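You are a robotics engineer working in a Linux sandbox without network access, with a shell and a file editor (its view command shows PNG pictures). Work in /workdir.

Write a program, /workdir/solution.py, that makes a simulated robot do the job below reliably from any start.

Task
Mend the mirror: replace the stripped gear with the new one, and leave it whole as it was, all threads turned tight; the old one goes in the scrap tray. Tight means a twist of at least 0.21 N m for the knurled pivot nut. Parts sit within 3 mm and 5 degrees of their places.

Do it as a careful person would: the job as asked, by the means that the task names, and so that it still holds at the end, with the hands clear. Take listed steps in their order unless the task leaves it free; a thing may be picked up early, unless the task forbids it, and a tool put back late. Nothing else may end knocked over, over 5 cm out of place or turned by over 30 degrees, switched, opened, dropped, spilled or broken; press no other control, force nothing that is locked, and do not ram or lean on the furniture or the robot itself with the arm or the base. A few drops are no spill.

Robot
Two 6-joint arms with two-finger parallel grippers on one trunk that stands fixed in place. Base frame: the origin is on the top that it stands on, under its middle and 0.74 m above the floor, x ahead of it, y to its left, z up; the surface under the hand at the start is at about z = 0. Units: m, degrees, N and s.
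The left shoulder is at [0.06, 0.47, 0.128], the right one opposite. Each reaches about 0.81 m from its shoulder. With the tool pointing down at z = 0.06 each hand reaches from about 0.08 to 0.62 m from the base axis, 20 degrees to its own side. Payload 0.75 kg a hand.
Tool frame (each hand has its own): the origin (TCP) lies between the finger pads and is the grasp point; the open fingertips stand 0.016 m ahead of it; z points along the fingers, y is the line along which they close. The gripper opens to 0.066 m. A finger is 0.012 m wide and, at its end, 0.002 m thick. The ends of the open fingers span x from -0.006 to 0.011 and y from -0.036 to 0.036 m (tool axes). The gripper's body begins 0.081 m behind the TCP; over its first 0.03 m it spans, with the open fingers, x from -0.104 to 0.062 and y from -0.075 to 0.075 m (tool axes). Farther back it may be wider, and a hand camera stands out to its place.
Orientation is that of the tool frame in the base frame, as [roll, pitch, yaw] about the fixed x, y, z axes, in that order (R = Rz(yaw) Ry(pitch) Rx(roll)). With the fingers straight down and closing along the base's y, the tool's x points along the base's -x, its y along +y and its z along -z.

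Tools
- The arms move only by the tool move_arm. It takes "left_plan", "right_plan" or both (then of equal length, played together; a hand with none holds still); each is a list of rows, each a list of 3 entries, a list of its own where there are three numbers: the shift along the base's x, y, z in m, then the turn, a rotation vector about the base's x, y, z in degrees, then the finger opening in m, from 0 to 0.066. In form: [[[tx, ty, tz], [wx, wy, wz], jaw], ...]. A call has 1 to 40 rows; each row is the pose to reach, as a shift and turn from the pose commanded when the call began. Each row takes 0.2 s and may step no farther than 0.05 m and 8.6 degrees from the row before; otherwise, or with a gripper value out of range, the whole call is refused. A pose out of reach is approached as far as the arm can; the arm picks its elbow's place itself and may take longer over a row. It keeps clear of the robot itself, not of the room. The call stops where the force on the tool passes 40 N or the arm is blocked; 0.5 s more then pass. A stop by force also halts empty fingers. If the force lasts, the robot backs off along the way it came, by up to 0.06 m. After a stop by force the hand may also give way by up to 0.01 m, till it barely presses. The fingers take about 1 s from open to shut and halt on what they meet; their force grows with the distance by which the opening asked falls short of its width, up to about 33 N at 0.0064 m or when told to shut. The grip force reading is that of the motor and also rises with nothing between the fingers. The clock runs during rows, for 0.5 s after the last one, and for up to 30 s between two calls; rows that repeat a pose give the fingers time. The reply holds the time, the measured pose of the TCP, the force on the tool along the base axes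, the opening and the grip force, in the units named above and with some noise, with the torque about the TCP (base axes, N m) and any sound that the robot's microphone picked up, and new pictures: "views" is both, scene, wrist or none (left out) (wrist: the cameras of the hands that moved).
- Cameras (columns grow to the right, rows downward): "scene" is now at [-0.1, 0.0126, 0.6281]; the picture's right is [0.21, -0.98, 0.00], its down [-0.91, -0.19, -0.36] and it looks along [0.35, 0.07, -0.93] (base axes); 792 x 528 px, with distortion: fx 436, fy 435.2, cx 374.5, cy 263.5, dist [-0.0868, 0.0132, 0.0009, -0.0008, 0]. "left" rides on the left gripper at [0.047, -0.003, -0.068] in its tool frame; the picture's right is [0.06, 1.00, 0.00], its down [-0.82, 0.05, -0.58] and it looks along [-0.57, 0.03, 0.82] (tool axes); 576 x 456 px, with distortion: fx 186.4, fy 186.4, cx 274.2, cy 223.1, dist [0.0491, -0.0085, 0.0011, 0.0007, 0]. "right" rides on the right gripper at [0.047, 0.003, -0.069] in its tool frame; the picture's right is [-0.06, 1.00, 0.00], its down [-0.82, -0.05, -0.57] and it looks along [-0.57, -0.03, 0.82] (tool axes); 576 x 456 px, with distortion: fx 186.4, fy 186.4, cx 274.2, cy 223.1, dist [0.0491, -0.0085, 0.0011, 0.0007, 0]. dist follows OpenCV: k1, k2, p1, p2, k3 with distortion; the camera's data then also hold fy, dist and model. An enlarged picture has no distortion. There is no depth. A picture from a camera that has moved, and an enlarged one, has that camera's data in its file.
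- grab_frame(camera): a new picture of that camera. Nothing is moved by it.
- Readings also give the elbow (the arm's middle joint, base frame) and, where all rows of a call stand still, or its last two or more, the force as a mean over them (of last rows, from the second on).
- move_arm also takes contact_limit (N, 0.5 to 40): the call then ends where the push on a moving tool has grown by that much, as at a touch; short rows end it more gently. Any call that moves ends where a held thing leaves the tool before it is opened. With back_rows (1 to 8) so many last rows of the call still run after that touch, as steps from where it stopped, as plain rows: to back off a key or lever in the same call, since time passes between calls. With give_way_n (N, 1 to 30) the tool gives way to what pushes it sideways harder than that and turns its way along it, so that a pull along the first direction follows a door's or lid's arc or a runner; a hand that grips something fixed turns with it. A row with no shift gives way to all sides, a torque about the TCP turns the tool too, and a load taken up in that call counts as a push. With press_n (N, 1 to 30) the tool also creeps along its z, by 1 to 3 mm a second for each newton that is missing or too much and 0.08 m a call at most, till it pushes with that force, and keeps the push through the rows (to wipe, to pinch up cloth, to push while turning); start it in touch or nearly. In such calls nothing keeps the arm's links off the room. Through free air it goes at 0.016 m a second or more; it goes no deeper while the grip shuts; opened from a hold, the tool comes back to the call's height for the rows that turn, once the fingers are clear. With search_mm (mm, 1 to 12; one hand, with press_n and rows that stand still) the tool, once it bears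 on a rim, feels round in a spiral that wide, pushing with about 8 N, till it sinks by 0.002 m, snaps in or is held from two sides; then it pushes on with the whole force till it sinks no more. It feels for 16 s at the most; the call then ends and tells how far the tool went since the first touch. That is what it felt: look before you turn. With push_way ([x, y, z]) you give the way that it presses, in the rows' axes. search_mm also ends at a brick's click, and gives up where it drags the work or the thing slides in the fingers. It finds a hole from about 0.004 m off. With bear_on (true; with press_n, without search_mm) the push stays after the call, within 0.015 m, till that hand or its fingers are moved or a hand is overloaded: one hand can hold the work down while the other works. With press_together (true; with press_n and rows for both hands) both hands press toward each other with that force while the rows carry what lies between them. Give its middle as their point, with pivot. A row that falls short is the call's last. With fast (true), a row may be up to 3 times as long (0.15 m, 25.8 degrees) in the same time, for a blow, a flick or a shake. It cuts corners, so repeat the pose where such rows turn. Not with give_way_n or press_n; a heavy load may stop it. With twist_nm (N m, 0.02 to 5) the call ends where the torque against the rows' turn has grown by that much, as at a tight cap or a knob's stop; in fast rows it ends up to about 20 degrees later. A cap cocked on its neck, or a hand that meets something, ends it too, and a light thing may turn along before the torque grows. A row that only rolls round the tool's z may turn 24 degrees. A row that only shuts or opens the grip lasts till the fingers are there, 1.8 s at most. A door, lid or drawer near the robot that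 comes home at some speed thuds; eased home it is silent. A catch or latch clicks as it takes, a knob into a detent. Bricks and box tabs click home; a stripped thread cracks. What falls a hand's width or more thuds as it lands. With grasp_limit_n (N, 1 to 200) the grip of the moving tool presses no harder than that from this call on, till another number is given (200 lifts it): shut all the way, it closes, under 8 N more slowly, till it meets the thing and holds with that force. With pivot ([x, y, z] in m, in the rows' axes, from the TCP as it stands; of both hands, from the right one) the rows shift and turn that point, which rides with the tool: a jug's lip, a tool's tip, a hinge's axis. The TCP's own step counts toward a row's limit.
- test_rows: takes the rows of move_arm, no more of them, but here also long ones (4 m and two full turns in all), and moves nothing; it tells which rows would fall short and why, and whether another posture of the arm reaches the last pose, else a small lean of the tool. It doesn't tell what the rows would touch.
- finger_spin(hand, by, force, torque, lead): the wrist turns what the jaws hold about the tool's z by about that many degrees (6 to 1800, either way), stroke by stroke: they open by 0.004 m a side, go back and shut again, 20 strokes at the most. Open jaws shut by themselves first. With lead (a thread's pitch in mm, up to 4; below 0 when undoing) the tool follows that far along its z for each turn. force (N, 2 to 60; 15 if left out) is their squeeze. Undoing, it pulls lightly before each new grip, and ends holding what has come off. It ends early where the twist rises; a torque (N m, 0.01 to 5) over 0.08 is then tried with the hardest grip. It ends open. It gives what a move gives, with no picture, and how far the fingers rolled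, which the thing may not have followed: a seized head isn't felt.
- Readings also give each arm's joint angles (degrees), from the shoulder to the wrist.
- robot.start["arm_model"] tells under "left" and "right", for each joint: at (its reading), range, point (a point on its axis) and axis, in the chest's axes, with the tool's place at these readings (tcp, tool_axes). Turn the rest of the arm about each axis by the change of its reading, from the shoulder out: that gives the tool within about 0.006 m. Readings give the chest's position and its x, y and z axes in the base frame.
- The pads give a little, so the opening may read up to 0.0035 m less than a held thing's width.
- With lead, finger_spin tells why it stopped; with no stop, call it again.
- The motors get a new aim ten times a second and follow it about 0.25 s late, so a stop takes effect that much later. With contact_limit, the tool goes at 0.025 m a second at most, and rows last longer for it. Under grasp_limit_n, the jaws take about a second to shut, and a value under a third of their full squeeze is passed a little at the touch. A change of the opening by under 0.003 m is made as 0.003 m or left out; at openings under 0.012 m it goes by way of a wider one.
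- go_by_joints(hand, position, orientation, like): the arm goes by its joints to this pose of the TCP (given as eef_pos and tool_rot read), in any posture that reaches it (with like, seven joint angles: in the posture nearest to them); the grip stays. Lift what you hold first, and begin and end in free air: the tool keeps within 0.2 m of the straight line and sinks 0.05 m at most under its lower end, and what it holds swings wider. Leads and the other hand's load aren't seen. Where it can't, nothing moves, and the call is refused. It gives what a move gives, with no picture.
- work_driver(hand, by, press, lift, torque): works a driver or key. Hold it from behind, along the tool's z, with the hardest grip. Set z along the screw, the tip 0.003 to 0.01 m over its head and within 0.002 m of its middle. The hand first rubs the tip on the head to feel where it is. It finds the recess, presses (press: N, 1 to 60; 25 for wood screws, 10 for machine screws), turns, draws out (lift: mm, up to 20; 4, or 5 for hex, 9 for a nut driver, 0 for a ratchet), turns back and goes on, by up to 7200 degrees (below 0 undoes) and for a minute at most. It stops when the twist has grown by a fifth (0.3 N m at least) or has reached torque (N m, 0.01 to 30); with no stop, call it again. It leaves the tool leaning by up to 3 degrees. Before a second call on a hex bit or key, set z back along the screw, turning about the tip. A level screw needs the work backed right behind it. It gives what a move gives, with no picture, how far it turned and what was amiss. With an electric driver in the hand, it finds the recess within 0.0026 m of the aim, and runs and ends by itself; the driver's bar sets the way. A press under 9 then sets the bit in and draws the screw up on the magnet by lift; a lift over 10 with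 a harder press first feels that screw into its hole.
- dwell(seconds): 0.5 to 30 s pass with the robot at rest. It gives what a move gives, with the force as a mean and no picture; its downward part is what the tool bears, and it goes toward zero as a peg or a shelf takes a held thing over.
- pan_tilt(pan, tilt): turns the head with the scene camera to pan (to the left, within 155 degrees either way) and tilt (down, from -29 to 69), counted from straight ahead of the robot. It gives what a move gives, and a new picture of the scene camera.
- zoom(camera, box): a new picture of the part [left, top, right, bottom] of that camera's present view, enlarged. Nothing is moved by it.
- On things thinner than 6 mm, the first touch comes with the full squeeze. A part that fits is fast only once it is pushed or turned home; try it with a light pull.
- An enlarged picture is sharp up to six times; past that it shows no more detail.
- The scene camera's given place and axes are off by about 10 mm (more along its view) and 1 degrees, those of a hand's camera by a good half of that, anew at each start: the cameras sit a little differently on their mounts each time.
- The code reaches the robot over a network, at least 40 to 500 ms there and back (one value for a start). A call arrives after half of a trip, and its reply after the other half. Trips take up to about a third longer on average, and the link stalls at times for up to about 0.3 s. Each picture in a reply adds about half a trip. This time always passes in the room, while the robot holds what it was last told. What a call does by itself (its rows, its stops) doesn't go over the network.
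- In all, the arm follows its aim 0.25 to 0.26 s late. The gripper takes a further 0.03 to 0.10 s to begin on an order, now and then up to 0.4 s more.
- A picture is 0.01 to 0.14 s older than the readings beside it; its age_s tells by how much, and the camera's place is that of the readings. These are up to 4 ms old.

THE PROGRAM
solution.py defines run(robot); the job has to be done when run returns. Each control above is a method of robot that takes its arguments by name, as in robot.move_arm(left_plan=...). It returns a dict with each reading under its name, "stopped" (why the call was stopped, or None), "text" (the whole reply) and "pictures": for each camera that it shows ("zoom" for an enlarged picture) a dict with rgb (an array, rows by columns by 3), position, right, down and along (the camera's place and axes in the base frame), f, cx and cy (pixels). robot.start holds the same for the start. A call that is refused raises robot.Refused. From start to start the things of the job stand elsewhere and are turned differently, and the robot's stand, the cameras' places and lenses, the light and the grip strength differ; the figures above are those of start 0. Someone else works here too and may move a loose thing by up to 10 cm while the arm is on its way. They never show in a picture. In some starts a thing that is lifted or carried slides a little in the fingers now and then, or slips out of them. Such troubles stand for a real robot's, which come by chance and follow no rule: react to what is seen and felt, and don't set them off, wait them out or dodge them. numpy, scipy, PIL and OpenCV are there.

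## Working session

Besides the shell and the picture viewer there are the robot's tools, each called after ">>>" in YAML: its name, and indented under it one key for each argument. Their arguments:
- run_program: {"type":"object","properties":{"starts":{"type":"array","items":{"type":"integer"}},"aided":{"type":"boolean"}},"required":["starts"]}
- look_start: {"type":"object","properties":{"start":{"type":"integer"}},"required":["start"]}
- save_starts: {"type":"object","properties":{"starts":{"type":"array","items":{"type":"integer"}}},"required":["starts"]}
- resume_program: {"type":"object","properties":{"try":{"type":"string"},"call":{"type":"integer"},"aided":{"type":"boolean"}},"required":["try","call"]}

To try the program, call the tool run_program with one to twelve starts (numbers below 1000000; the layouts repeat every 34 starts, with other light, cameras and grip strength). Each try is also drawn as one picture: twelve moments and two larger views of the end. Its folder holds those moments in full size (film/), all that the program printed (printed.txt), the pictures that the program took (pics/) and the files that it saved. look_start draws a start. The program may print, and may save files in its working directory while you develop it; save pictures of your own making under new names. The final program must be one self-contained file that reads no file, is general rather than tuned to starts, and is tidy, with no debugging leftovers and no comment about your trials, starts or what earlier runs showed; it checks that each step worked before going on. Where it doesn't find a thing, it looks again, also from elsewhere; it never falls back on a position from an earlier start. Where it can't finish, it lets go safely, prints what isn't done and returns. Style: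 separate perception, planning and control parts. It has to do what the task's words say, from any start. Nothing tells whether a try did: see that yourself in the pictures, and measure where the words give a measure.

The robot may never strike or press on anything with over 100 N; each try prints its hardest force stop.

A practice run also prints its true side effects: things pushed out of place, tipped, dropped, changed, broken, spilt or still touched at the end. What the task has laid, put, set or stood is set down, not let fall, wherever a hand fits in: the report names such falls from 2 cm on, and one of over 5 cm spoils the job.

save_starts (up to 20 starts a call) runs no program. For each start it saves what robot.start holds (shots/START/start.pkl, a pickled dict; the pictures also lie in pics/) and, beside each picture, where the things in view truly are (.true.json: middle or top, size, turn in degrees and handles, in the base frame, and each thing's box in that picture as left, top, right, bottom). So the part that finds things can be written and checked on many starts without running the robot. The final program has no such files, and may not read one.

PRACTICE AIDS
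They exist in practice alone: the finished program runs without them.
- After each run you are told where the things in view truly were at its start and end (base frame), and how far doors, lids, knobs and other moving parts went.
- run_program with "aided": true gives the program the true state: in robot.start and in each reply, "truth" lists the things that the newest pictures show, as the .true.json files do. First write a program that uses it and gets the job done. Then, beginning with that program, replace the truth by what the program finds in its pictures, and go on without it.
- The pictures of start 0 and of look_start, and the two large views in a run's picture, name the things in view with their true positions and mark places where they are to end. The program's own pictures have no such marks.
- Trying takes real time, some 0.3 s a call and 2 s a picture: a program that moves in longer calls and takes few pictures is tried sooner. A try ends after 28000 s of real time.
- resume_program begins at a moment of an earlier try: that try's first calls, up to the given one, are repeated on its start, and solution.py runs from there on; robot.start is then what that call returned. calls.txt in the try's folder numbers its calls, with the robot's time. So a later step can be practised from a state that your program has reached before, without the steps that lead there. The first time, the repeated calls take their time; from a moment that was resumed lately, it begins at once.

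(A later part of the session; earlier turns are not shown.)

View /tmp/m.png

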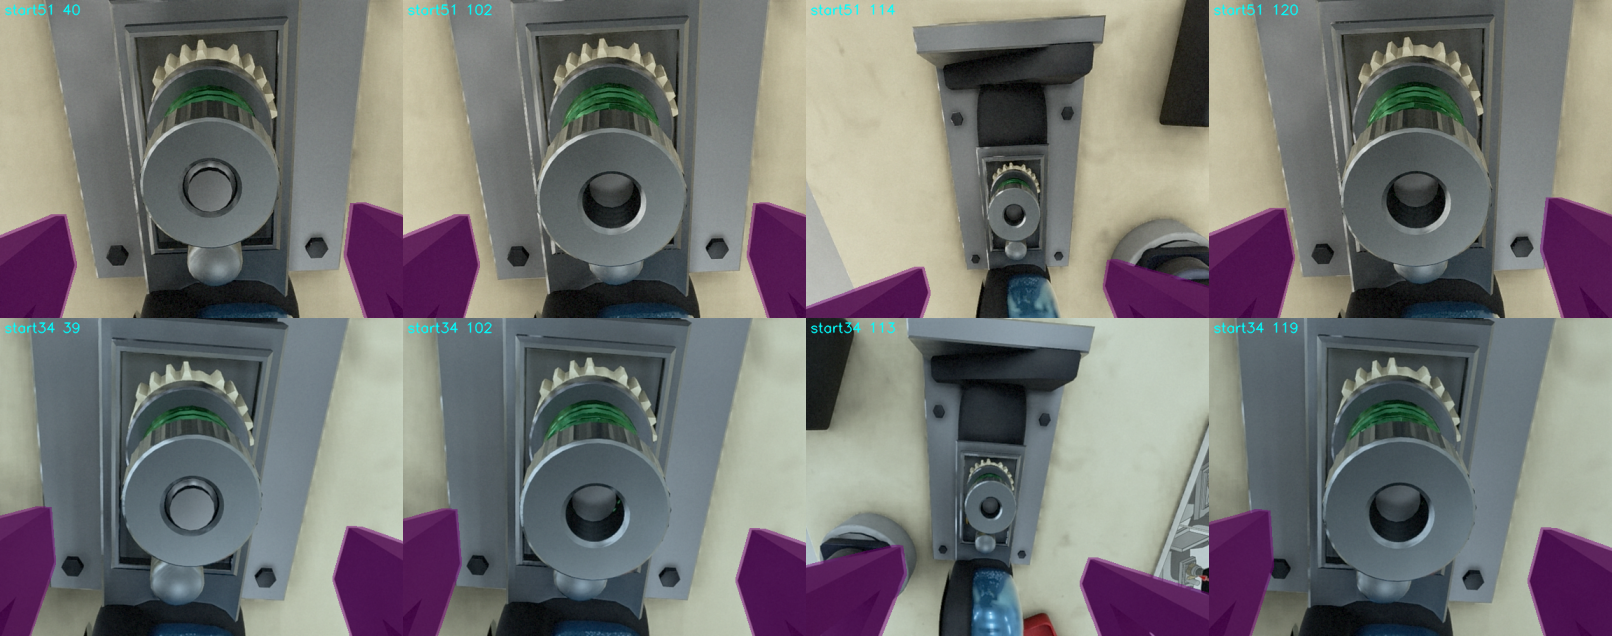

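```bash
cd /workdir && wc -l src/*.py dev/*.py && cat build.sh
```

```text
   293 src/a_base.py
   122 src/b_things.py
   239 src/c1_edges.py
   127 src/c2_models.py
   130 src/c3_scene.py
    58 src/d1_paths.py
   235 src/d2_plans.py
   179 src/e1_arm.py
   166 src/e2_hand.py
   130 src/f1_lookout.py
   128 src/f2_porter.py
   194 src/f3_fitter.py
   128 src/g_repair.py
    33 dev/ba0.py
    65 dev/ba1.py
    32 dev/ba2.py
    52 dev/ba3.py
    56 dev/ba4.py
    12 dev/ba5.py
    41 dev/drop.py
    16 dev/e1.py
    28 dev/e2.py
    17 dev/e3.py
     9 dev/e4.py
    30 dev/e5.py
    10 dev/e6.py
    29 dev/e7.py
    34 dev/e8.py
     8 dev/ed.py
    21 dev/fing1.py
    59 dev/fing2.py
    27 dev/he1.py
    10 dev/kin0.py
    38 dev/ld.py
    46 dev/lib0.py
    11 dev/mk_layouts.py
    94 dev/mock.py
    12 dev/mont.py
    66 dev/rec.py
    10 dev/show.py
     1 dev/st.py
     3 dev/state.py
    20 dev/survey.py
     7 dev/t1.py
    13 dev/t10.py
    11 dev/t11.py
    14 dev/t2.py
    17 dev/t3.py
    13 dev/t4.py
    12 dev/t5.py
     9 dev/t6.py
     8 dev/t7.py
    14 dev/t8.py
    22 dev/t9.py
    11 dev/t_cal.py
    16 dev/t_col.py
    11 dev/t_col2.py
    12 dev/t_fing.py
    20 dev/t_head.py
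    12 dev/t_head2.py
     8 dev/t_held.py
    16 dev/t_lag.py
     8 dev/t_lag2.py
    12 dev/t_part.py
    34 dev/t_plan.py
    19 dev/t_scene.py
    13 dev/t_sight.py
     8 dev/t_spring.py
    20 dev/t_tau.py
    14 dev/t_top.py
    54 dev/vis0.py
    38 dev/x1.py
    23 dev/x2.py
    14 dev/x3.py
    19 dev/x4.py
    21 dev/x5.py
    26 dev/x6.py
  3588 total
#!/bin/sh
# usage: build.sh [extra dev files...]  -> solution.py
cat src/*.py "$@" > solution.py
```

```bash
cd /workdir && cat src/a_base.py src/b_things.py src/c1_edges.py src/c2_models.py
```

```text
"""Replace the stripped gear in a door mirror's fold drive.

The drive is a stack on a post (gear, thrust ring, spring, knurled nut) under a cover.
The arm on the post's side takes the stack apart and builds it up again with the new
gear; the old gear goes to the scrap tray, by way of the other arm where that is needed.

Parts of this file: geometry, the things, perception, planning, control, the job.
Units are metres, radians and newtons. Poses are 4 x 4 matrices.
"""
from contextlib import suppress
from copy import copy
from dataclasses import dataclass
from functools import partial
from itertools import product

import cv2
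import numpy as np
from scipy import ndimage
from scipy.optimize import least_squares
from scipy.spatial import Delaunay
from scipy.spatial.transform import Rotation


class Trouble(Exception):
    """A step could not be done."""


# ======================================================================================
# Geometry
# ======================================================================================

DEG = np.pi / 180
UP = np.array([0.0, 0.0, 1.0])


def turn(vector):
    """Rotation matrix of a rotation vector."""
    return cv2.Rodrigues(np.array(vector, float))[0]


def turn_vector(matrix):
    return Rotation.from_matrix(matrix).as_rotvec()


def about_z(angle):
    c, s = np.cos(angle), np.sin(angle)
    return np.array([[c, -s, 0], [s, c, 0], [0, 0, 1]])


def about_y(angle):
    c, s = np.cos(angle), np.sin(angle)
    return np.array([[c, 0, s], [0, 1, 0], [-s, 0, c]])


def pose(position=(0, 0, 0), axes=None):
    result = np.eye(4)
    result[:3, 3] = position
    if axes is not None:
        result[:3, :3] = axes
    return result


def inverse(frame):
    return pose(-frame[:3, :3].T @ frame[:3, 3], frame[:3, :3].T)


def place(frame, points):
    """Points given in a frame, seen from outside it."""
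    return np.asarray(points, float) @ frame[:3, :3].T + frame[:3, 3]


def shifted(frame, shift):
    return pose(shift) @ frame


def raised(frame, height):
    return shifted(frame, height * UP)


def nudged(frame, step):
    """The frame turned about its origin by step[:3] and shifted by step[3:]."""
    return pose(frame[:3, 3] + step[3:], turn(step[:3]) @ frame[:3, :3])


def difference(frame, other):
    """The step that nudges the other frame onto this one."""
    return np.r_[turn_vector(frame[:3, :3] @ other[:3, :3].T), frame[:3, 3] - other[:3, 3]]


def upright(position, heading=0.0):
    return pose(position, about_z(heading))


def hanging(position, heading):
    """Tool pose with the fingers straight down and the tool's x along the heading."""
    return pose(position, about_z(heading) @ np.diag([1.0, -1.0, -1.0]))


def heading_of(frame):
    return np.arctan2(frame[1, 0], frame[0, 0])


def levelled(frame, height=0.0):
    """The frame stood upright at a height over the table."""
    return upright([frame[0, 3], frame[1, 3], height], heading_of(frame))


def tilt_of(frame):
    """Angle between the frame's z axis and the vertical, up or down."""
    return np.arccos(min(1.0, abs(frame[2, 2])))


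def wrapped(angle):
    return (angle + np.pi) % (2 * np.pi) - np.pi


def unit(vectors):
    return vectors / np.maximum(np.linalg.norm(vectors, axis=-1, keepdims=True), 1e-12)


def length(vector):
    return float(np.linalg.norm(vector))


def grid(*axes):
    return np.stack(np.meshgrid(*axes, indexing="ij"), -1).reshape(-1, len(axes))


def rounded(points, radius):
    """Points on a ball round each of these points."""
    return (np.asarray(points)[:, None] + radius * unit(grid(*[[-1.0, 0.0, 1.0]] * 3))).reshape(-1, 3)


class Kinematics:
    """One arm's chain: base, shoulder, elbow, forearm roll, wrist pitch, tool roll."""

    UPPER_ARM, FOREARM, HAND, CRANK = 0.3059, 0.300, 0.1997, 11.25 * DEG
    LOW = np.array([-170, -100, 20, -170, 12, -170]) * DEG
    HIGH = np.array([170, 68, 172, 170, 123, 170]) * DEG

    def __init__(self, side):
        self.shoulder = np.array([0.06, 0.47 * side, 0.128])

    def links(self, joints):
        """The elbow, the wrist and the tool's pose at these joint angles."""
        base = about_z(joints[0])
        forearm = base @ about_y(joints[1] + joints[2])
        axes = forearm @ about_z(joints[3]) @ about_y(joints[4]) @ about_z(joints[5])
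        elbow = self.shoulder + self.UPPER_ARM * (base @ about_y(joints[1] + self.CRANK))[:, 2]
        wrist = elbow + self.FOREARM * forearm[:, 2]
        return elbow, wrist, pose(wrist + self.HAND * axes[:, 2], axes)

    def tool(self, joints):
        return self.links(joints)[2]

    def joints(self, tool):
        """Joint angles for a tool pose, elbow up; the arm is stretched if it is too far."""
        upper, fore = self.UPPER_ARM, self.FOREARM
        wrist = tool[:3, 3] - self.HAND * tool[:3, 2] - self.shoulder
        bend = np.arccos(np.clip((wrist @ wrist - upper**2 - fore**2) / (2 * upper * fore), -1, 1))
        lean = (np.arctan2(np.hypot(*wrist[:2]), wrist[2])
                - np.arctan2(fore * np.sin(bend), upper + fore * np.cos(bend)))
        base = np.arctan2(wrist[1], wrist[0])
        rest = (about_z(base) @ about_y(lean + bend)).T @ tool[:3, :3]
        return np.array([base, lean - self.CRANK, bend + self.CRANK,
                         np.arctan2(rest[1, 2], rest[0, 2]), np.arccos(np.clip(rest[2, 2], -1, 1)),
                         np.arctan2(rest[2, 1], -rest[2, 0])])

    def allows(self, joints):
        return bool(np.all(joints > self.LOW) and np.all(joints < self.HIGH))


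class Solid:
    """A box, or an upright cylinder, about the origin of its frame."""

    def __init__(self, frame, half, round_=False, bevel=0.0):
        self.frame, self.half, self.round, self.bevel = frame, np.array(half, float), round_, bevel

    @classmethod
    def box(cls, low, high, bevel=0.0):
        low, high = np.array(low, float), np.array(high, float)
        return cls(pose((low + high) / 2), (high - low) / 2, bevel=bevel)

    @classmethod
    def drum(cls, x, y, radius, bottom, top):
        return cls(pose([x, y, (bottom + top) / 2]), [radius, radius, (top - bottom) / 2], True)

    def moved(self, frame):
        return Solid(frame @ self.frame, self.half, self.round, self.bevel)

    def grown(self, margin):
        return Solid(self.frame, self.half + margin, self.round, self.bevel)

    @property
    def top(self):
        return self.frame[2, 3] + abs(self.frame[2, :3]) @ self.half

    @property
    def corners(self):
        """Points whose convex hull is the solid."""
        if self.round:
            ends = [circle(self.half[0], height, 16)[:, :3] for height in (-self.half[2], self.half[2])]
            return place(self.frame, np.vstack(ends))
        core = grid(*np.c_[self.bevel - self.half, self.half - self.bevel])
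        return place(self.frame, rounded(core, self.bevel))

    def distance(self, points):
        """Distance of each point from the surface, below zero inside."""
        local = (points - self.frame[:3, 3]) @ self.frame[:3, :3]
        if self.round:
            over = np.stack([np.hypot(local[..., 0], local[..., 1]), abs(local[..., 2])], -1)
            over = over - self.half[1:]
        else:
            over = abs(local) - self.half + self.bevel
        outside = np.linalg.norm(np.maximum(over, 0), axis=-1)
        return outside + np.minimum(over.max(-1), 0) - self.bevel

    def hides(self, eye, points, slack=0.0012):
        """Whether the solid stands between the eye and each point."""
        start = place(inverse(self.frame), eye)
        way = (points - eye) @ self.frame[:3, :3]
        way = np.where(abs(way) < 1e-9, 1e-9, way)
        near, far = (-self.half - start) / way, (self.half - start) / way
        enter, leave = np.minimum(near, far).max(1), np.maximum(near, far).min(1)
        if self.round:
            a, b = (way[:, :2] ** 2).sum(1), way[:, :2] @ start[:2]
            root = np.sqrt(np.maximum(b * b - a * (start[:2] @ start[:2] - self.half[0] ** 2), 0))
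            enter, leave = np.maximum(enter, (-b - root) / a), np.minimum(leave, (-b + root) / a)
        return (enter < np.minimum(leave, 1 - slack / np.linalg.norm(way, axis=1))) & (leave > 0)


# An outline is an array with one row per edge sample: the point, the edge's direction
# and a shade. Seen along the edge from the camera's side, shade 1 means darker on the
# left, -1 darker on the right, and 0 that it may be either.

def segment(start, end, count, shade=0):
    start, end = np.array(start, float), np.array(end, float)
    share = (np.arange(count)[:, None] + 0.5) / count
    return np.c_[start + share * (end - start), np.tile(unit(end - start), (count, 1)),
                 np.full(count, shade)]


def circle(radius, height, count, shade=0, middle=(0.0, 0.0)):
    angle = np.arange(count) * 2 * np.pi / count
    cos, sin, flat = np.cos(angle), np.sin(angle), np.zeros(count)
    return np.c_[middle[0] + radius * cos, middle[1] + radius * sin, flat + height,
                 -sin, cos, flat, flat + shade]


def polygon(corners, spacing, shade=0, trim=0.0):
    """The sides of a closed polygon, leaving out a length at each corner."""
    corners = np.array(corners, float)
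    sides = []
    for start, end in zip(corners, np.roll(corners, -1, 0)):
        cut = trim * unit(end - start)
        count = max(1, round((length(end - start) - 2 * trim) / spacing))
        sides.append(segment(start + cut, end - cut, count, shade))
    return np.vstack(sides)


def rectangle(x0, x1, half_y, height, spacing, shade=0, trim=0.0):
    corners = [(x0, -half_y, height), (x1, -half_y, height), (x1, half_y, height), (x0, half_y, height)]
    return polygon(corners, spacing, shade, trim)


def moved_outline(frame, outline):
    return np.c_[place(frame, outline[:, :3]), outline[:, 3:6] @ frame[:3, :3].T, outline[:, 6]]


def box_outline(box, eye, spacing, shade=1, creases=False):
    """The silhouette of a box with rounded edges, and its creases if they are wanted."""
    viewer, core, edges = place(inverse(box.frame), eye), box.half - box.bevel, []
    for along, first, second in ((0, 1, 2), (1, 2, 0), (2, 0, 1)):
        for signs in ((1, 1), (1, -1), (-1, 1), (-1, -1)):
            corner, run = np.zeros(3), np.zeros(3)
            corner[[first, second]], run[along] = core[[first, second]] * signs, core[along]
            facing = viewer[[first, second]] * signs > box.half[[first, second]]
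            count = max(1, round(2 * core[along] / spacing))
            if facing[0] != facing[1]:
                outward = unit(np.cross(run, viewer - corner))
                if outward @ corner < 0:
                    outward, run = -outward, -run
                corner = corner + box.bevel * outward
                edges.append(segment(corner - run, corner + run, count, shade))
            elif facing[0] and creases:
                edges.append(segment(corner - run, corner + run, max(1, count // 2)))
    return moved_outline(box.frame, np.vstack(edges))


def unhidden(outline, eye, solids):
    hidden = np.any([solid.hides(eye, outline[:, :3]) for solid in solids], 0)
    return outline[~hidden]


# ======================================================================================
# The things
# ======================================================================================

# The fingers, in the tool frame. They taper toward their tips, which touch first.
WIDE_OPEN = 0.066
TIP_AHEAD, TIP_NEAR, TIP_FAR, TIP_THICKNESS = 0.016, 0.0087, -0.0011, 0.0019
FINGER_BACK = np.array([-0.362, 0.1016, -1.0])
FINGER_RIDGE = np.array([0.2024, 0.44, -1.0])


def finger_corners(gap, depth):
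    """Corners of the cross-section of the finger on the +y side, this far behind its tip."""
    far, inner = TIP_FAR + depth * FINGER_BACK[0], gap / 2 + depth * FINGER_BACK[1]
    near, outer = TIP_NEAR + depth * FINGER_RIDGE[0], gap / 2 + TIP_THICKNESS + depth * FINGER_RIDGE[1]
    return np.array([[x, y, TIP_AHEAD - depth] for x in (far, near) for y in (inner, outer)])


def hand_points(gap):
    """Points on the fingers, the gripper's body and the camera."""
    fingers = [finger_corners(gap, depth) * [1, side, 1] for side in (-1, 1) for depth in np.arange(0, 0.09, 0.008)]
    back = [-0.081, -0.11, -0.14]
    return np.vstack([*fingers,
                      grid([0.035, 0.066], [-0.024, 0.0, 0.024], [-0.056, -0.08]),
                      grid([-0.036, 0.0, 0.036], np.linspace(-0.076, 0.076, 7), back),
                      grid(np.linspace(-0.104, 0.068, 8), [-0.034, 0.0, 0.034], back)])


ARM_RADIUS = 0.042
ROBOT_BODY = (Solid.drum(0.0, 0.0, 0.054, 0.0, 0.05), Solid.drum(0.0, 0.0, 0.040, 0.0, 0.11),
              Solid.drum(-0.005, 0.0, 0.032, 0.0, 0.7),
              *(Solid.drum(0.06, y, radius, 0.0, top)
                for y in (-0.47, 0.47) for radius, top in ((0.108, 0.022), (0.088, 0.06), (0.066, 0.17))),
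              *(Solid.box([-0.14, y - 0.06, 0.0], [0.0, y + 0.06, 0.11]) for y in (-0.47, 0.47)))

# The scrap tray. Its frame lies on the table under its middle, x along its length.
TRAY = Solid.box([-0.065, -0.050, 0.0], [0.065, 0.050, 0.028])
TRAY_FLOOR = 0.004
TRAY_BOTTOM = Solid.box([-0.065, -0.050, 0.0], [0.065, 0.050, TRAY_FLOOR])
TRAY_WALLS = (*(Solid.box([x - 0.002, -0.050, 0.0], [x + 0.002, 0.050, 0.028]) for x in (-0.063, 0.063)),
              *(Solid.box([-0.065, y - 0.002, 0.0], [0.065, y + 0.002, 0.028]) for y in (-0.048, 0.048)))

# The board with the repair leaflet. Its frame lies under the middle of its front edge, x toward its back.
BOARD_LEAN = 27 * DEG
BOARD = (Solid.box([-0.008, -0.22, 0.0], [0.04, 0.22, 0.305]).moved(pose(axes=about_y(BOARD_LEAN))),
         Solid.box([0.07, -0.22, 0.0], [0.20, 0.22, 0.14]))

# The mirror on its plate. Its frame lies on the table under the post, x toward the mirror's head.
PLATE = Solid.box([-0.110, -0.062, 0.0], [0.1003, 0.062, 0.011])
BRACKET = Solid.box([-0.096, -0.058, 0.011], [-0.084, 0.058, 0.078])
SAIL = Solid.box([-0.084, -0.050, 0.011], [-0.064, 0.055, 0.080])
STALK = Solid.box([-0.070, -0.032, 0.011], [0.060, 0.032, 0.052])
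CARRIER = Solid.box([-0.031, -0.0291, 0.052], [0.085, 0.0291, 0.0594])
RIM = Solid.box([-0.0247, -0.0246, 0.0594], [0.0535, 0.0246, 0.0668])
MOTOR = Solid.drum(0.0413, 0.0, 0.010, 0.06, 0.096)
HEAD = Solid.box([0.070, -0.038, 0.048], [0.275, 0.040, 0.170], bevel=0.02)
BOLTS = grid([-0.050, 0.085], [-0.049, 0.049], [0.015])
POST_TOP, POST_RADIUS, SHANK_TOP, SHANK_RADIUS = 0.1316, 0.0053, 0.111, 0.008
SHANK = Solid.drum(0.0, 0.0, SHANK_RADIUS, 0.06, SHANK_TOP)
THREAD = Solid.drum(0.0, 0.0, POST_RADIUS - 0.0003, 0.06, POST_TOP)
MIRROR_BODY = (PLATE, BRACKET, SAIL, STALK, CARRIER, RIM, MOTOR, HEAD, SHANK, THREAD)


@dataclass(frozen=True, eq=False)
class Part:
    """A part of the drive. Its frame lies in the middle of its underside, z up.

    radius is half of its width in the grip, seat its height when mounted, and grip_height
    where the fingertips take it. rims are the circles at its top, as radius and depth.
< truncated lines 364-498 >
..., cv2.INTER_LINEAR,
                         borderMode=cv2.BORDER_REPLICATE)

    def trace(self, outline):
        """Pixels of an outline's samples, and the unit normals of its image there."""
        pixels = self.project(outline[:, :3])
        along = unit(self.project(outline[:, :3] + 1e-5 * outline[:, 3:6]) - pixels)
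        return pixels, np.c_[-along[:, 1], along[:, 0]]

    def edges_near(self, pixels, normals, shades, reach):
        """For each pixel, the offset along its normal to the likeliest edge, and its strength."""
        steps = np.arange(-reach - 1, reach + 1.01, 0.5)
        along = np.c_[normals[:, 1], -normals[:, 0]]
        lines = pixels[:, None] + steps[:, None] * normals[:, None]
        profile = sum(self.sample(self.tone, lines + side * along[:, None]) for side in (-1.5, 0, 1.5)) / 3
        slope, steps = profile[:, 2:] - profile[:, :-2], steps[1:-1]
        strength = np.linalg.norm(slope, axis=2)
        strength[slope.sum(2) * shades[:, None] < 0] = 0
        peak = np.zeros(strength.shape, bool)
        peak[:, 1:-1] = (strength[:, 1:-1] >= strength[:, 2:]) & (strength[:, 1:-1] > strength[:, :-2])
        merit = np.sqrt(strength) * np.exp(-0.5 * (steps / (0.7 * reach)) ** 2) * peak
        best = np.clip(merit.argmax(1), 1, len(steps) - 2)
        rows = np.arange(len(best))
        before, at, after = (strength[rows, best + k] for k in (-1, 0, 1))
        refine = 0.25 * (before - after) / np.minimum(before - 2 * at + after, -1e-9)
        return steps[best] + np.clip(refine, -0.5, 0.5), at * peak[rows, best]

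    def slopes(self, blur):
        """Brightness gradient of the picture, softly capped, for a search that tolerates offsets."""
        grey = cv2.GaussianBlur(self.tone.mean(2), (0, 0), blur)
        slope = np.stack([cv2.Sobel(grey, cv2.CV_32F, 1, 0), cv2.Sobel(grey, cv2.CV_32F, 0, 1)], -1)
        slope *= blur / 8
        return slope / (np.linalg.norm(slope, axis=2, keepdims=True) + 0.03) * self.free[..., None]


@dataclass
class Fit:
    """A pose found in pictures; support is the share of the visible outline that lies on edges."""
    frame: np.ndarray
    support: float
    seen: int

    @property
    def merit(self):
        return self.support * self.seen / (self.seen + 20)


FAINTEST_EDGE = 0.02


def visible_edges(shot, outline_of, frame):
    """The samples of a thing's outline that the shot can show: outline, pixels and normals."""
    outline = moved_outline(frame, outline_of(place(inverse(frame), shot.eye)))
    pixels, normals = shot.trace(outline)
    shown = shot.shows(pixels)
    return outline[shown], pixels[shown], normals[shown]


def fit_outline(views, start, spread, reaches, expected=None):
    """Refine a pose until the outlines lie on the pictures' edges.

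    views holds (shot, outline_of) pairs, where outline_of gives the outline that an eye
    at some place in the thing's frame sees. spread is how far the pose may be from the
    expected one, in turn and shift; reaches are the search widths in pixels, round by round.
    """
    frame, expected = start, start if expected is None else expected
    stiffness = np.diag(np.asarray(spread, float) ** -2)
    hits = []
    for reach in reaches:
        slopes, offsets, hits = [], [], []
        for shot, outline_of in views:
            outline, pixels, normals = visible_edges(shot, outline_of, frame)
            if not len(outline):
                continue
            offset, strength = shot.edges_near(pixels, normals, outline[:, 6], reach)
            found = strength > FAINTEST_EDGE
            pull = np.stack([((shot.project(outline[:, :3] + 1e-5 * axis) - pixels) * normals).sum(1)
                             for axis in np.eye(3)], 1) / 1e-5
            slopes.append(np.c_[np.cross(outline[:, :3] - frame[:3, 3], pull), pull][found])
            offsets.append(offset[found])
            hits.append(found & (abs(offset) < 1.2))
        if not slopes:
            return Fit(frame, 0.0, 0)
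        slopes, offsets, step = np.vstack(slopes), np.concatenate(offsets), np.zeros(6)
        away = difference(frame, expected)
        for scale in np.maximum(reach * np.array([0.5, 0.35, 0.25, 0.2]), 0.5):
            weights = 1 / (1 + ((offsets - slopes @ step) / scale) ** 2) / (2 * scale) ** 2
            step = np.linalg.solve(slopes.T @ (weights[:, None] * slopes) + stiffness,
                                   slopes.T @ (weights * offsets) - stiffness @ away)
        frame = nudged(frame, step)
    hits = np.concatenate(hits)
    return Fit(frame, float(hits.mean()), len(hits))


def best_shifts(shot, outline_of, frame, shifts, count, blur=2.0, slopes=None):
    """The few shifts of a pose, far apart in the picture, at which its outline best meets edges."""
    outline = moved_outline(frame, outline_of(place(inverse(frame), shot.eye)))
    outline = outline[::max(1, len(outline) // 160)]
    normals = shot.trace(outline)[1]
    pixels = shot.project(outline[None, :, :3] + shifts[:, None])
    slopes = shot.slopes(blur) if slopes is None else slopes
    across = (slopes[shot.cells(pixels)] * normals).sum(2)
    shown = shot.shows(pixels)
    merits = (np.where(outline[:, 6] == 0, 0.6 * abs(across), across * outline[:, 6]) * shown).sum(1)
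    merits = merits / (shown.sum(1) + 0.25 * len(outline))
    probes, chosen = pixels[:, ::len(outline) // 6], []
    for _ in range(count):
        best = int(merits.argmax())
        chosen.append((float(merits[best]), shifted(frame, shifts[best])))
        merits = np.where(abs(probes - probes[best]).max((1, 2)) < 2.5 * blur, -1, merits)
    return chosen


def search_outline(shot, outline_of, guess, within, turns, spread, blur=2.5):
    """Fits of an outline near a guess, best first: within some distance sideways and in height, at several turns."""
    step = max(within[0] / 40, 0.8 * blur * length(shot.eye - guess[:3, 3]) / shot.focal[0])
    across = np.arange(-within[0], within[0] + step / 2, step)
    shifts, slopes, starts = grid(across, across, np.unique([-within[1], 0, within[1]])), shot.slopes(blur), []
    for angle in turns:
        starts += best_shifts(shot, outline_of, guess @ upright([0, 0, 0], angle), shifts, 2, blur, slopes)
    starts.sort(key=lambda start: -start[0])
    fits = [fit_outline([(shot, outline_of)], start, spread, (10, 7, 5, 3, 2, 2)) for _, start in starts[:6]]
    return sorted(fits, key=lambda fit: -fit.merit)


# ---- The hand as its own camera sees it ----------------------------------------------

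def finger_outline(gap):
    """The fingers' edges against the background, in the tool frame."""
    edges = []
    for side in (-1, 1):
        near = np.array([TIP_NEAR, side * gap / 2, TIP_AHEAD])
        far = np.array([TIP_FAR, side * gap / 2, TIP_AHEAD])
        back, ridge = FINGER_BACK * [1, side, 1], FINGER_RIDGE * [1, side, 1]
        outer = near + [0, side * TIP_THICKNESS, 0]
        edges += [segment(near - [0.001, 0, 0], far + [0.001, 0, 0], 8, side),
                  segment(far + 0.001 * back, far + 0.045 * back, 30, side),
                  segment(outer + 0.001 * ridge, outer + 0.025 * ridge, 24, -side)]
    return np.vstack(edges)


def mask_fingers(shot, tool, gap):
    slices = [np.vstack([finger_corners(gap, depth), finger_corners(gap, depth + 0.005)])
              for depth in np.arange(0, 0.061, 0.005)]
    shot.mask_out(*(place(tool, corners * [1, side, 1]) for corners in slices for side in (-1, 1)))


def find_fingers(shots, gaps):
    """Where the tool frame truly lies, from shots whose poses are given in the supposed tool frame."""
    views = [(shot, lambda eye, gap=gap: finger_outline(gap)) for shot, gap in zip(shots, gaps)]
    across = np.arange(-0.012, 0.0121, 0.001)
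    shifts = grid(across, across, np.arange(-0.028, 0.0281, 0.002)) @ shots[0].frame[:3, :3].T
    spread = [0.012] * 3 + [0.01] * 3
    fits = [fit_outline(views, start, spread, (10, 7, 5, 3, 2, 2), np.eye(4))
            for _, start in best_shifts(*views[0], np.eye(4), shifts, 3, blur=3.0)]
    return max(fits, key=lambda fit: fit.support)


# ---- The mirror and its parts --------------------------------------------------------

def part_outline(part, eye, teeth=True):
    """The edges of a part that an eye at this place in its frame sees."""
    if part is COVER:
        return box_outline(part.body, eye, 0.002)
    core = Solid.drum(0.0, 0.0, part.radius - 0.0004, 0.0, part.height - 0.0008)
    edges = []
    for radius, depth in part.rims:
        rim = circle(radius, part.height - depth, 48)
        if depth > 0.0 and part is not SPRING:
            facing = unit(rim[:, :2]) @ unit(eye[:2]) * (1 if radius > 0.012 else -1)
            rim = rim[facing > -0.3]
        edges.append(rim)
    if part.teeth and not teeth:
        edges.append(circle(part.radius - 0.001, part.height, 48))
    elif part.teeth:
        pitch = 2 * np.pi / part.teeth
        tooth = ((0.0179, -0.36), (0.0202, -0.14), (0.0202, 0.14), (0.0179, 0.36))
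        corners = [about_z((index + share) * pitch) @ [radius, 0, part.height]
                   for index in range(part.teeth) for radius, share in tooth]
        return np.vstack(edges + [polygon(corners, 0.002)])
    edges.append(unhidden(circle(part.radius, 0.0005, 64), eye, [core]))
    if np.hypot(*eye[:2]) > 1.2 * part.radius:
        for side in (-1, 1):
            angle = np.arctan2(eye[1], eye[0]) + side * np.arccos(part.radius / np.hypot(*eye[:2]))
            foot = about_z(angle) @ [part.radius, 0, 0]
            edges.append(segment(foot, foot + part.height * UP, round(part.height / 0.002)))
    return np.vstack(edges)


def mirror_outline(eye, mounted):
    """The edges of the mirror's plate and drive that an eye sees, with these parts on it."""
    corners = np.array([about_z(angle) @ [0, 0.0058, 0] for angle in np.arange(6) * 60 * DEG])
    edges = [box_outline(PLATE, eye, 0.005), box_outline(BRACKET, eye, 0.005, creases=True)]
    edges += [polygon(bolt + corners, 0.002, 1) for bolt in BOLTS]
    solids = [*MIRROR_BODY, *(part.body.moved(part.mounted) for part in mounted if part is not COVER)]
    if COVER in mounted:
        cover = COVER.body.moved(COVER.mounted)
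        outline = box_outline(cover, eye, 0.003)
        edges.append(outline[outline[:, 2] > 0.075])
        solids.append(Solid(cover.frame, cover.half - 0.002))
    else:
        deck = rectangle(-0.031, 0.060, 0.0291, 0.0594, 0.004)
        edges += [deck[deck[:, 0] < 0.059],
                  rectangle(-0.0247, 0.0535, 0.0246, 0.0668, 0.004),
                  rectangle(-0.0217, 0.0519, 0.0218, 0.0668, 0.004),
                  circle(POST_RADIUS, POST_TOP, 24)]
    return unhidden(np.vstack(edges), eye, solids)


def fit_part(shots, part, start, spread, reaches, expected=None):
    """Refine a part's pose; the teeth of a gear are tried in several positions."""
    views = [(shot, lambda eye: part_outline(part, eye)) for shot in shots]
    expected = start if expected is None else expected
    fits = [fit_outline(views, start @ upright([0, 0, 0], phase), spread, reaches,
                        expected @ upright([0, 0, 0], phase)) for phase in part.phases]
    return max(fits, key=lambda fit: fit.support)


def find_part(shot, part, guess, within):
    """The best fit of a part that stands on the table within some distance of a guess."""
    turns = np.arange(-75, 91, 15) * DEG if part is COVER else [0.0]
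    spread = [0.02, 0.02, 0.1, 0.02, 0.02, 0.008]
    rough = search_outline(shot, partial(part_outline, part, teeth=False), guess, (within, 0.008), turns, spread)
    fits = [fit_part([shot], part, start, spread, (10, 7, 5, 3, 2, 2)) for start in (guess, *(fit.frame for fit in rough))]
    return max(fits, key=lambda fit: fit.merit)


def fit_held(shot, part, grip):
    """A held part's pose, from a shot given in the tool's frame; between the pads it may slide and swing."""
    spread = [0.012, 0.05, 0.05, 0.004, 0.0005, 0.004]
    fit = fit_part([shot], part, grip, spread, (12, 8, 6, 4, 3, 2))
    slides = grid(np.arange(-0.008, 0.0081, 0.0005), [0.0], np.arange(-0.008, 0.0081, 0.001))
    for swing in np.array([0, -8, 8, -16, 16]) * DEG:
        if fit.support > 0.62:
            break
        swung = nudged(grip, np.array([0, swing, 0, 0, 0, 0]))
        for _, start in best_shifts(shot, lambda eye: part_outline(part, eye, teeth=False), swung, slides, 2, 3.0):
            other = fit_part([shot], part, start, spread, (8, 6, 4, 3, 2))
            fit = other if other.support > fit.support + 0.04 else fit
    return fit


SEATED_WITHIN = 0.003


def height_on_post(shot, mirror, part):
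    """How high a part sits on the post, going by the edges of its top; None if it does not show there."""
    def top_outline(eye, height):
        outline = part_outline(part, eye)
        post = [solid.moved(pose([0, 0, -height])) for solid in (SHANK, THREAD)]
        return outline if part is COVER else unhidden(outline[outline[:, 2] > part.height - 0.002], eye, post)

    play = 0.002 if part is SPRING else 0.0007
    spread = [0.03] * 3 + [0.003] * 3 if part is COVER else [0.005, 0.005, 0.1, play, play, 0.002]
    matches = [(0.0, None)]
    for height in np.arange(part.seat, POST_TOP + 0.001, 0.003):
        for phase in part.phases:
            start = mirror @ raised(part.mounted, height - part.seat) @ upright([0, 0, 0], phase)
            fit = fit_outline([(shot, partial(top_outline, height=height))], start, spread, (12, 8, 5, 3, 2, 2))
            found = inverse(mirror) @ fit.frame
            if length((found - part.mounted)[:2, 3]) < 0.004:
                favour = 1.4 if abs(found[2, 3] - part.seat) < SEATED_WITHIN else 1.0
                matches.append((favour * fit.support * min(1.0, fit.seen / 40), found[2, 3]))
    share, height = max(matches, key=lambda match: match[0])
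    note("on post", part.name, share, height and round(1e3 * (height - part.seat), 1))
    if share < 0.64:
        return None
    return part.seat if abs(height - part.seat) < SEATED_WITHIN else height


def fit_mirror(shots, start, mounted):
    views = [(shot, lambda eye: mirror_outline(eye, mounted)) for shot in shots]
    return fit_outline(views, start, [0.03] * 3 + [0.015] * 3, (10, 7, 5, 3, 2, 2))


def find_mirror(shot, guess, mounted, tilt):
    """The best fit of the mirror within a few centimetres of a guess, which may be tilted by some angle."""
    outline_of, spread = partial(mirror_outline, mounted=mounted), [tilt, tilt, 0.03] + [0.015] * 3
    fit = search_outline(shot, outline_of, guess, (0.05, 0.02), np.array([-6, -3, 0, 3, 6]) * DEG, spread)[0]
    for _ in range(3 if tilt > DEG else 0):
        starts = [nudged(fit.frame, 1.5 * tilt * sign * axis) for axis in np.eye(6)[:2] for sign in (-1, 1)]
        others = [fit_outline([(shot, outline_of)], start, spread, (14, 10, 7, 5, 3, 2, 2)) for start in starts]
        fit = max([fit, *others], key=lambda other: other.support)
    return fit
```

```bash
cd /workdir && sed -n 62,122p src/b_things.py && sed -n 1,85p src/c1_edges.py
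```

```text
MIRROR_BODY = (PLATE, BRACKET, SAIL, STALK, CARRIER, RIM, MOTOR, HEAD, SHANK, THREAD)


@dataclass(frozen=True, eq=False)
class Part:
    """A part of the drive. Its frame lies in the middle of its underside, z up.

    radius is half of its width in the grip, seat its height when mounted, and grip_height
    where the fingertips take it. rims are the circles at its top, as radius and depth.
    """
    name: str
    radius: float
    height: float
    seat: float
    grip_height: float
    rims: tuple = ()
    teeth: int = 0

    @property
    def body(self):
        if self is COVER:
            return Solid.box([-0.043, -0.028, 0.0], [0.043, 0.028, self.height], bevel=0.0045)
        return Solid.drum(0.0, 0.0, self.radius, 0.0, self.height)

    @property
    def points(self):
        """Points round its top and bottom edges."""
        if self is COVER:
            return grid(np.linspace(-0.043, 0.043, 5), [-0.028, 0.028], [0.0, self.height / 2, self.height])
        return np.vstack([circle(self.radius, height, 12)[:, :3] for height in (0.0, self.height)])

    @property
    def phases(self):
        """The turns at which its outline has to be tried."""
        return np.arange(4) * np.pi / 2 / self.teeth if self.teeth else [0.0]

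    @property
    def opening(self):
        """How far the fingers open to pass it."""
        return min(WIDE_OPEN, 2 * self.radius + 0.018)

    @property
    def parting(self):
        """How far the fingers open to let go of it."""
        return min(WIDE_OPEN, 2 * self.radius + 0.009)

    @property
    def mounted(self):
        """Its pose in the mirror's frame."""
        return pose([0.016 if self is COVER else 0.0, 0.0, self.seat])


OLD_GEAR = Part("stripped gear", 0.020, 0.015, 0.068, 0.005, ((0.0091, 0.0),), 24)
NEW_GEAR = Part("new gear", 0.020, 0.015, 0.068, 0.005, ((0.0091, 0.0),), 24)
RING = Part("thrust ring", 0.018, 0.010, 0.083, 0.003,
            ((0.018, 0.0007), (0.0173, 0.0), (0.0095, 0.0), (0.0082, 0.001)))
SPRING = Part("pivot spring", 0.014, 0.024, 0.093, 0.011, ((0.0138, 0.0015), (0.0108, 0.0015)))
NUT = Part("pivot nut", 0.016, 0.014, 0.1168, 0.003,
           ((0.016, 0.0005), (0.0155, 0.0), (0.0072, 0.0), (0.0063, 0.0009)))
COVER = Part("drive cover", 0.028, 0.078, 0.0622, 0.050)


# ======================================================================================
# Perception
# ======================================================================================

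class Shot:
    """A picture with its lens, the camera's pose, and a mask of what is not the robot's hand."""

    def __init__(self, picture, frame=None):
        self.rgb = np.asarray(picture["rgb"])
        self.size = np.array(self.rgb.shape[1::-1])
        self.focal = np.array([picture["f"], picture.get("fy", picture["f"])], float)
        self.middle = np.array([picture["cx"], picture["cy"]], float)
        self.dist = np.array(picture.get("dist", np.zeros(5)), float)
        self.frame = self.given_frame(picture) if frame is None else frame
        self.free = np.ones(self.rgb.shape[:2], bool)
        level = max(60.0, float(np.percentile(self.rgb, 92)))
        self.tone = cv2.GaussianBlur(np.sqrt(self.rgb.astype(np.float32) / level + 0.01), (0, 0), 0.8)

    @staticmethod
    def given_frame(picture):
        left, _, right = np.linalg.svd(np.c_[picture["right"], picture["down"], picture["along"]])
        return pose(picture["position"], left @ right)

    @property
    def eye(self):
        return self.frame[:3, 3]

    def within(self, frame):
        """The same shot with its pose given in another frame."""
        shot = copy(self)
        shot.frame = inverse(frame) @ self.frame
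        return shot

    def without(self, solids, margin=0.0):
        """The same shot with these solids left out."""
        shot = copy(self)
        shot.mask_out(*(solid.grown(margin).corners for solid in solids))
        return shot

    def mask_out(self, *hulls):
        """Leave out the pixels that the convex hulls of these sets of points cover."""
        covered = np.zeros(self.free.shape, np.uint8)
        for points in hulls:
            if ((points - self.eye) @ self.frame[:3, 2]).min() > 0.005:
                corners = np.rint(np.clip(self.project(points), -3000, 3000)).astype(np.int32)
                cv2.fillConvexPoly(covered, cv2.convexHull(corners), 1)
        self.free = self.free & (cv2.dilate(covered, np.ones((7, 7), np.uint8)) == 0)

    def project(self, points):
        local = (np.asarray(points, float) - self.eye) @ self.frame[:3, :3]
        depth = np.maximum(local[..., 2], 1e-4)
        x, y = local[..., 0] / depth, local[..., 1] / depth
        if self.dist.any():
            k1, k2, p1, p2 = self.dist[:4]
            r = np.minimum(x * x + y * y, 5.0)
            gain = 1 + k1 * r + k2 * r * r
            x, y = (x * gain + 2 * p1 * x * y + p2 * (r + 2 * x * x),
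                    y * gain + 2 * p2 * x * y + p1 * (r + 2 * y * y))
        return np.stack([x, y], -1) * self.focal + self.middle

    def rays(self, pixels):
        lens = np.array([[self.focal[0], 0, self.middle[0]], [0, self.focal[1], self.middle[1]], [0, 0, 1]])
        flat = cv2.undistortPoints(np.array(pixels, float).reshape(-1, 1, 2), lens, self.dist).reshape(-1, 2)
        return np.c_[flat, np.ones(len(flat))] @ self.frame[:3, :3].T

    def on_level(self, pixels, height):
        """Where the pixels' rays meet a horizontal plane."""
        rays = self.rays(pixels)
        return self.eye + rays * ((height - self.eye[2]) / np.minimum(rays[:, 2], -1e-3))[:, None]

    def cells(self, pixels):
        """Row and column indices of pixels, held inside the picture."""
        whole = np.clip(np.rint(pixels), 0, self.size - 1).astype(int)
        return whole[..., 1], whole[..., 0]

    def shows(self, pixels, border=3):
        inside = np.all((pixels > border) & (pixels < self.size - 1 - border), -1)
        return inside & self.free[self.cells(pixels)]

    def sample(self, image, pixels):
        pixels = np.clip(pixels, -1e4, 1e4).astype(np.float32)
        return cv2.remap(image, pixels[..., 0], pixels[..., 1], cv2.INTER_LINEAR,
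                         borderMode=cv2.BORDER_REPLICATE)
```

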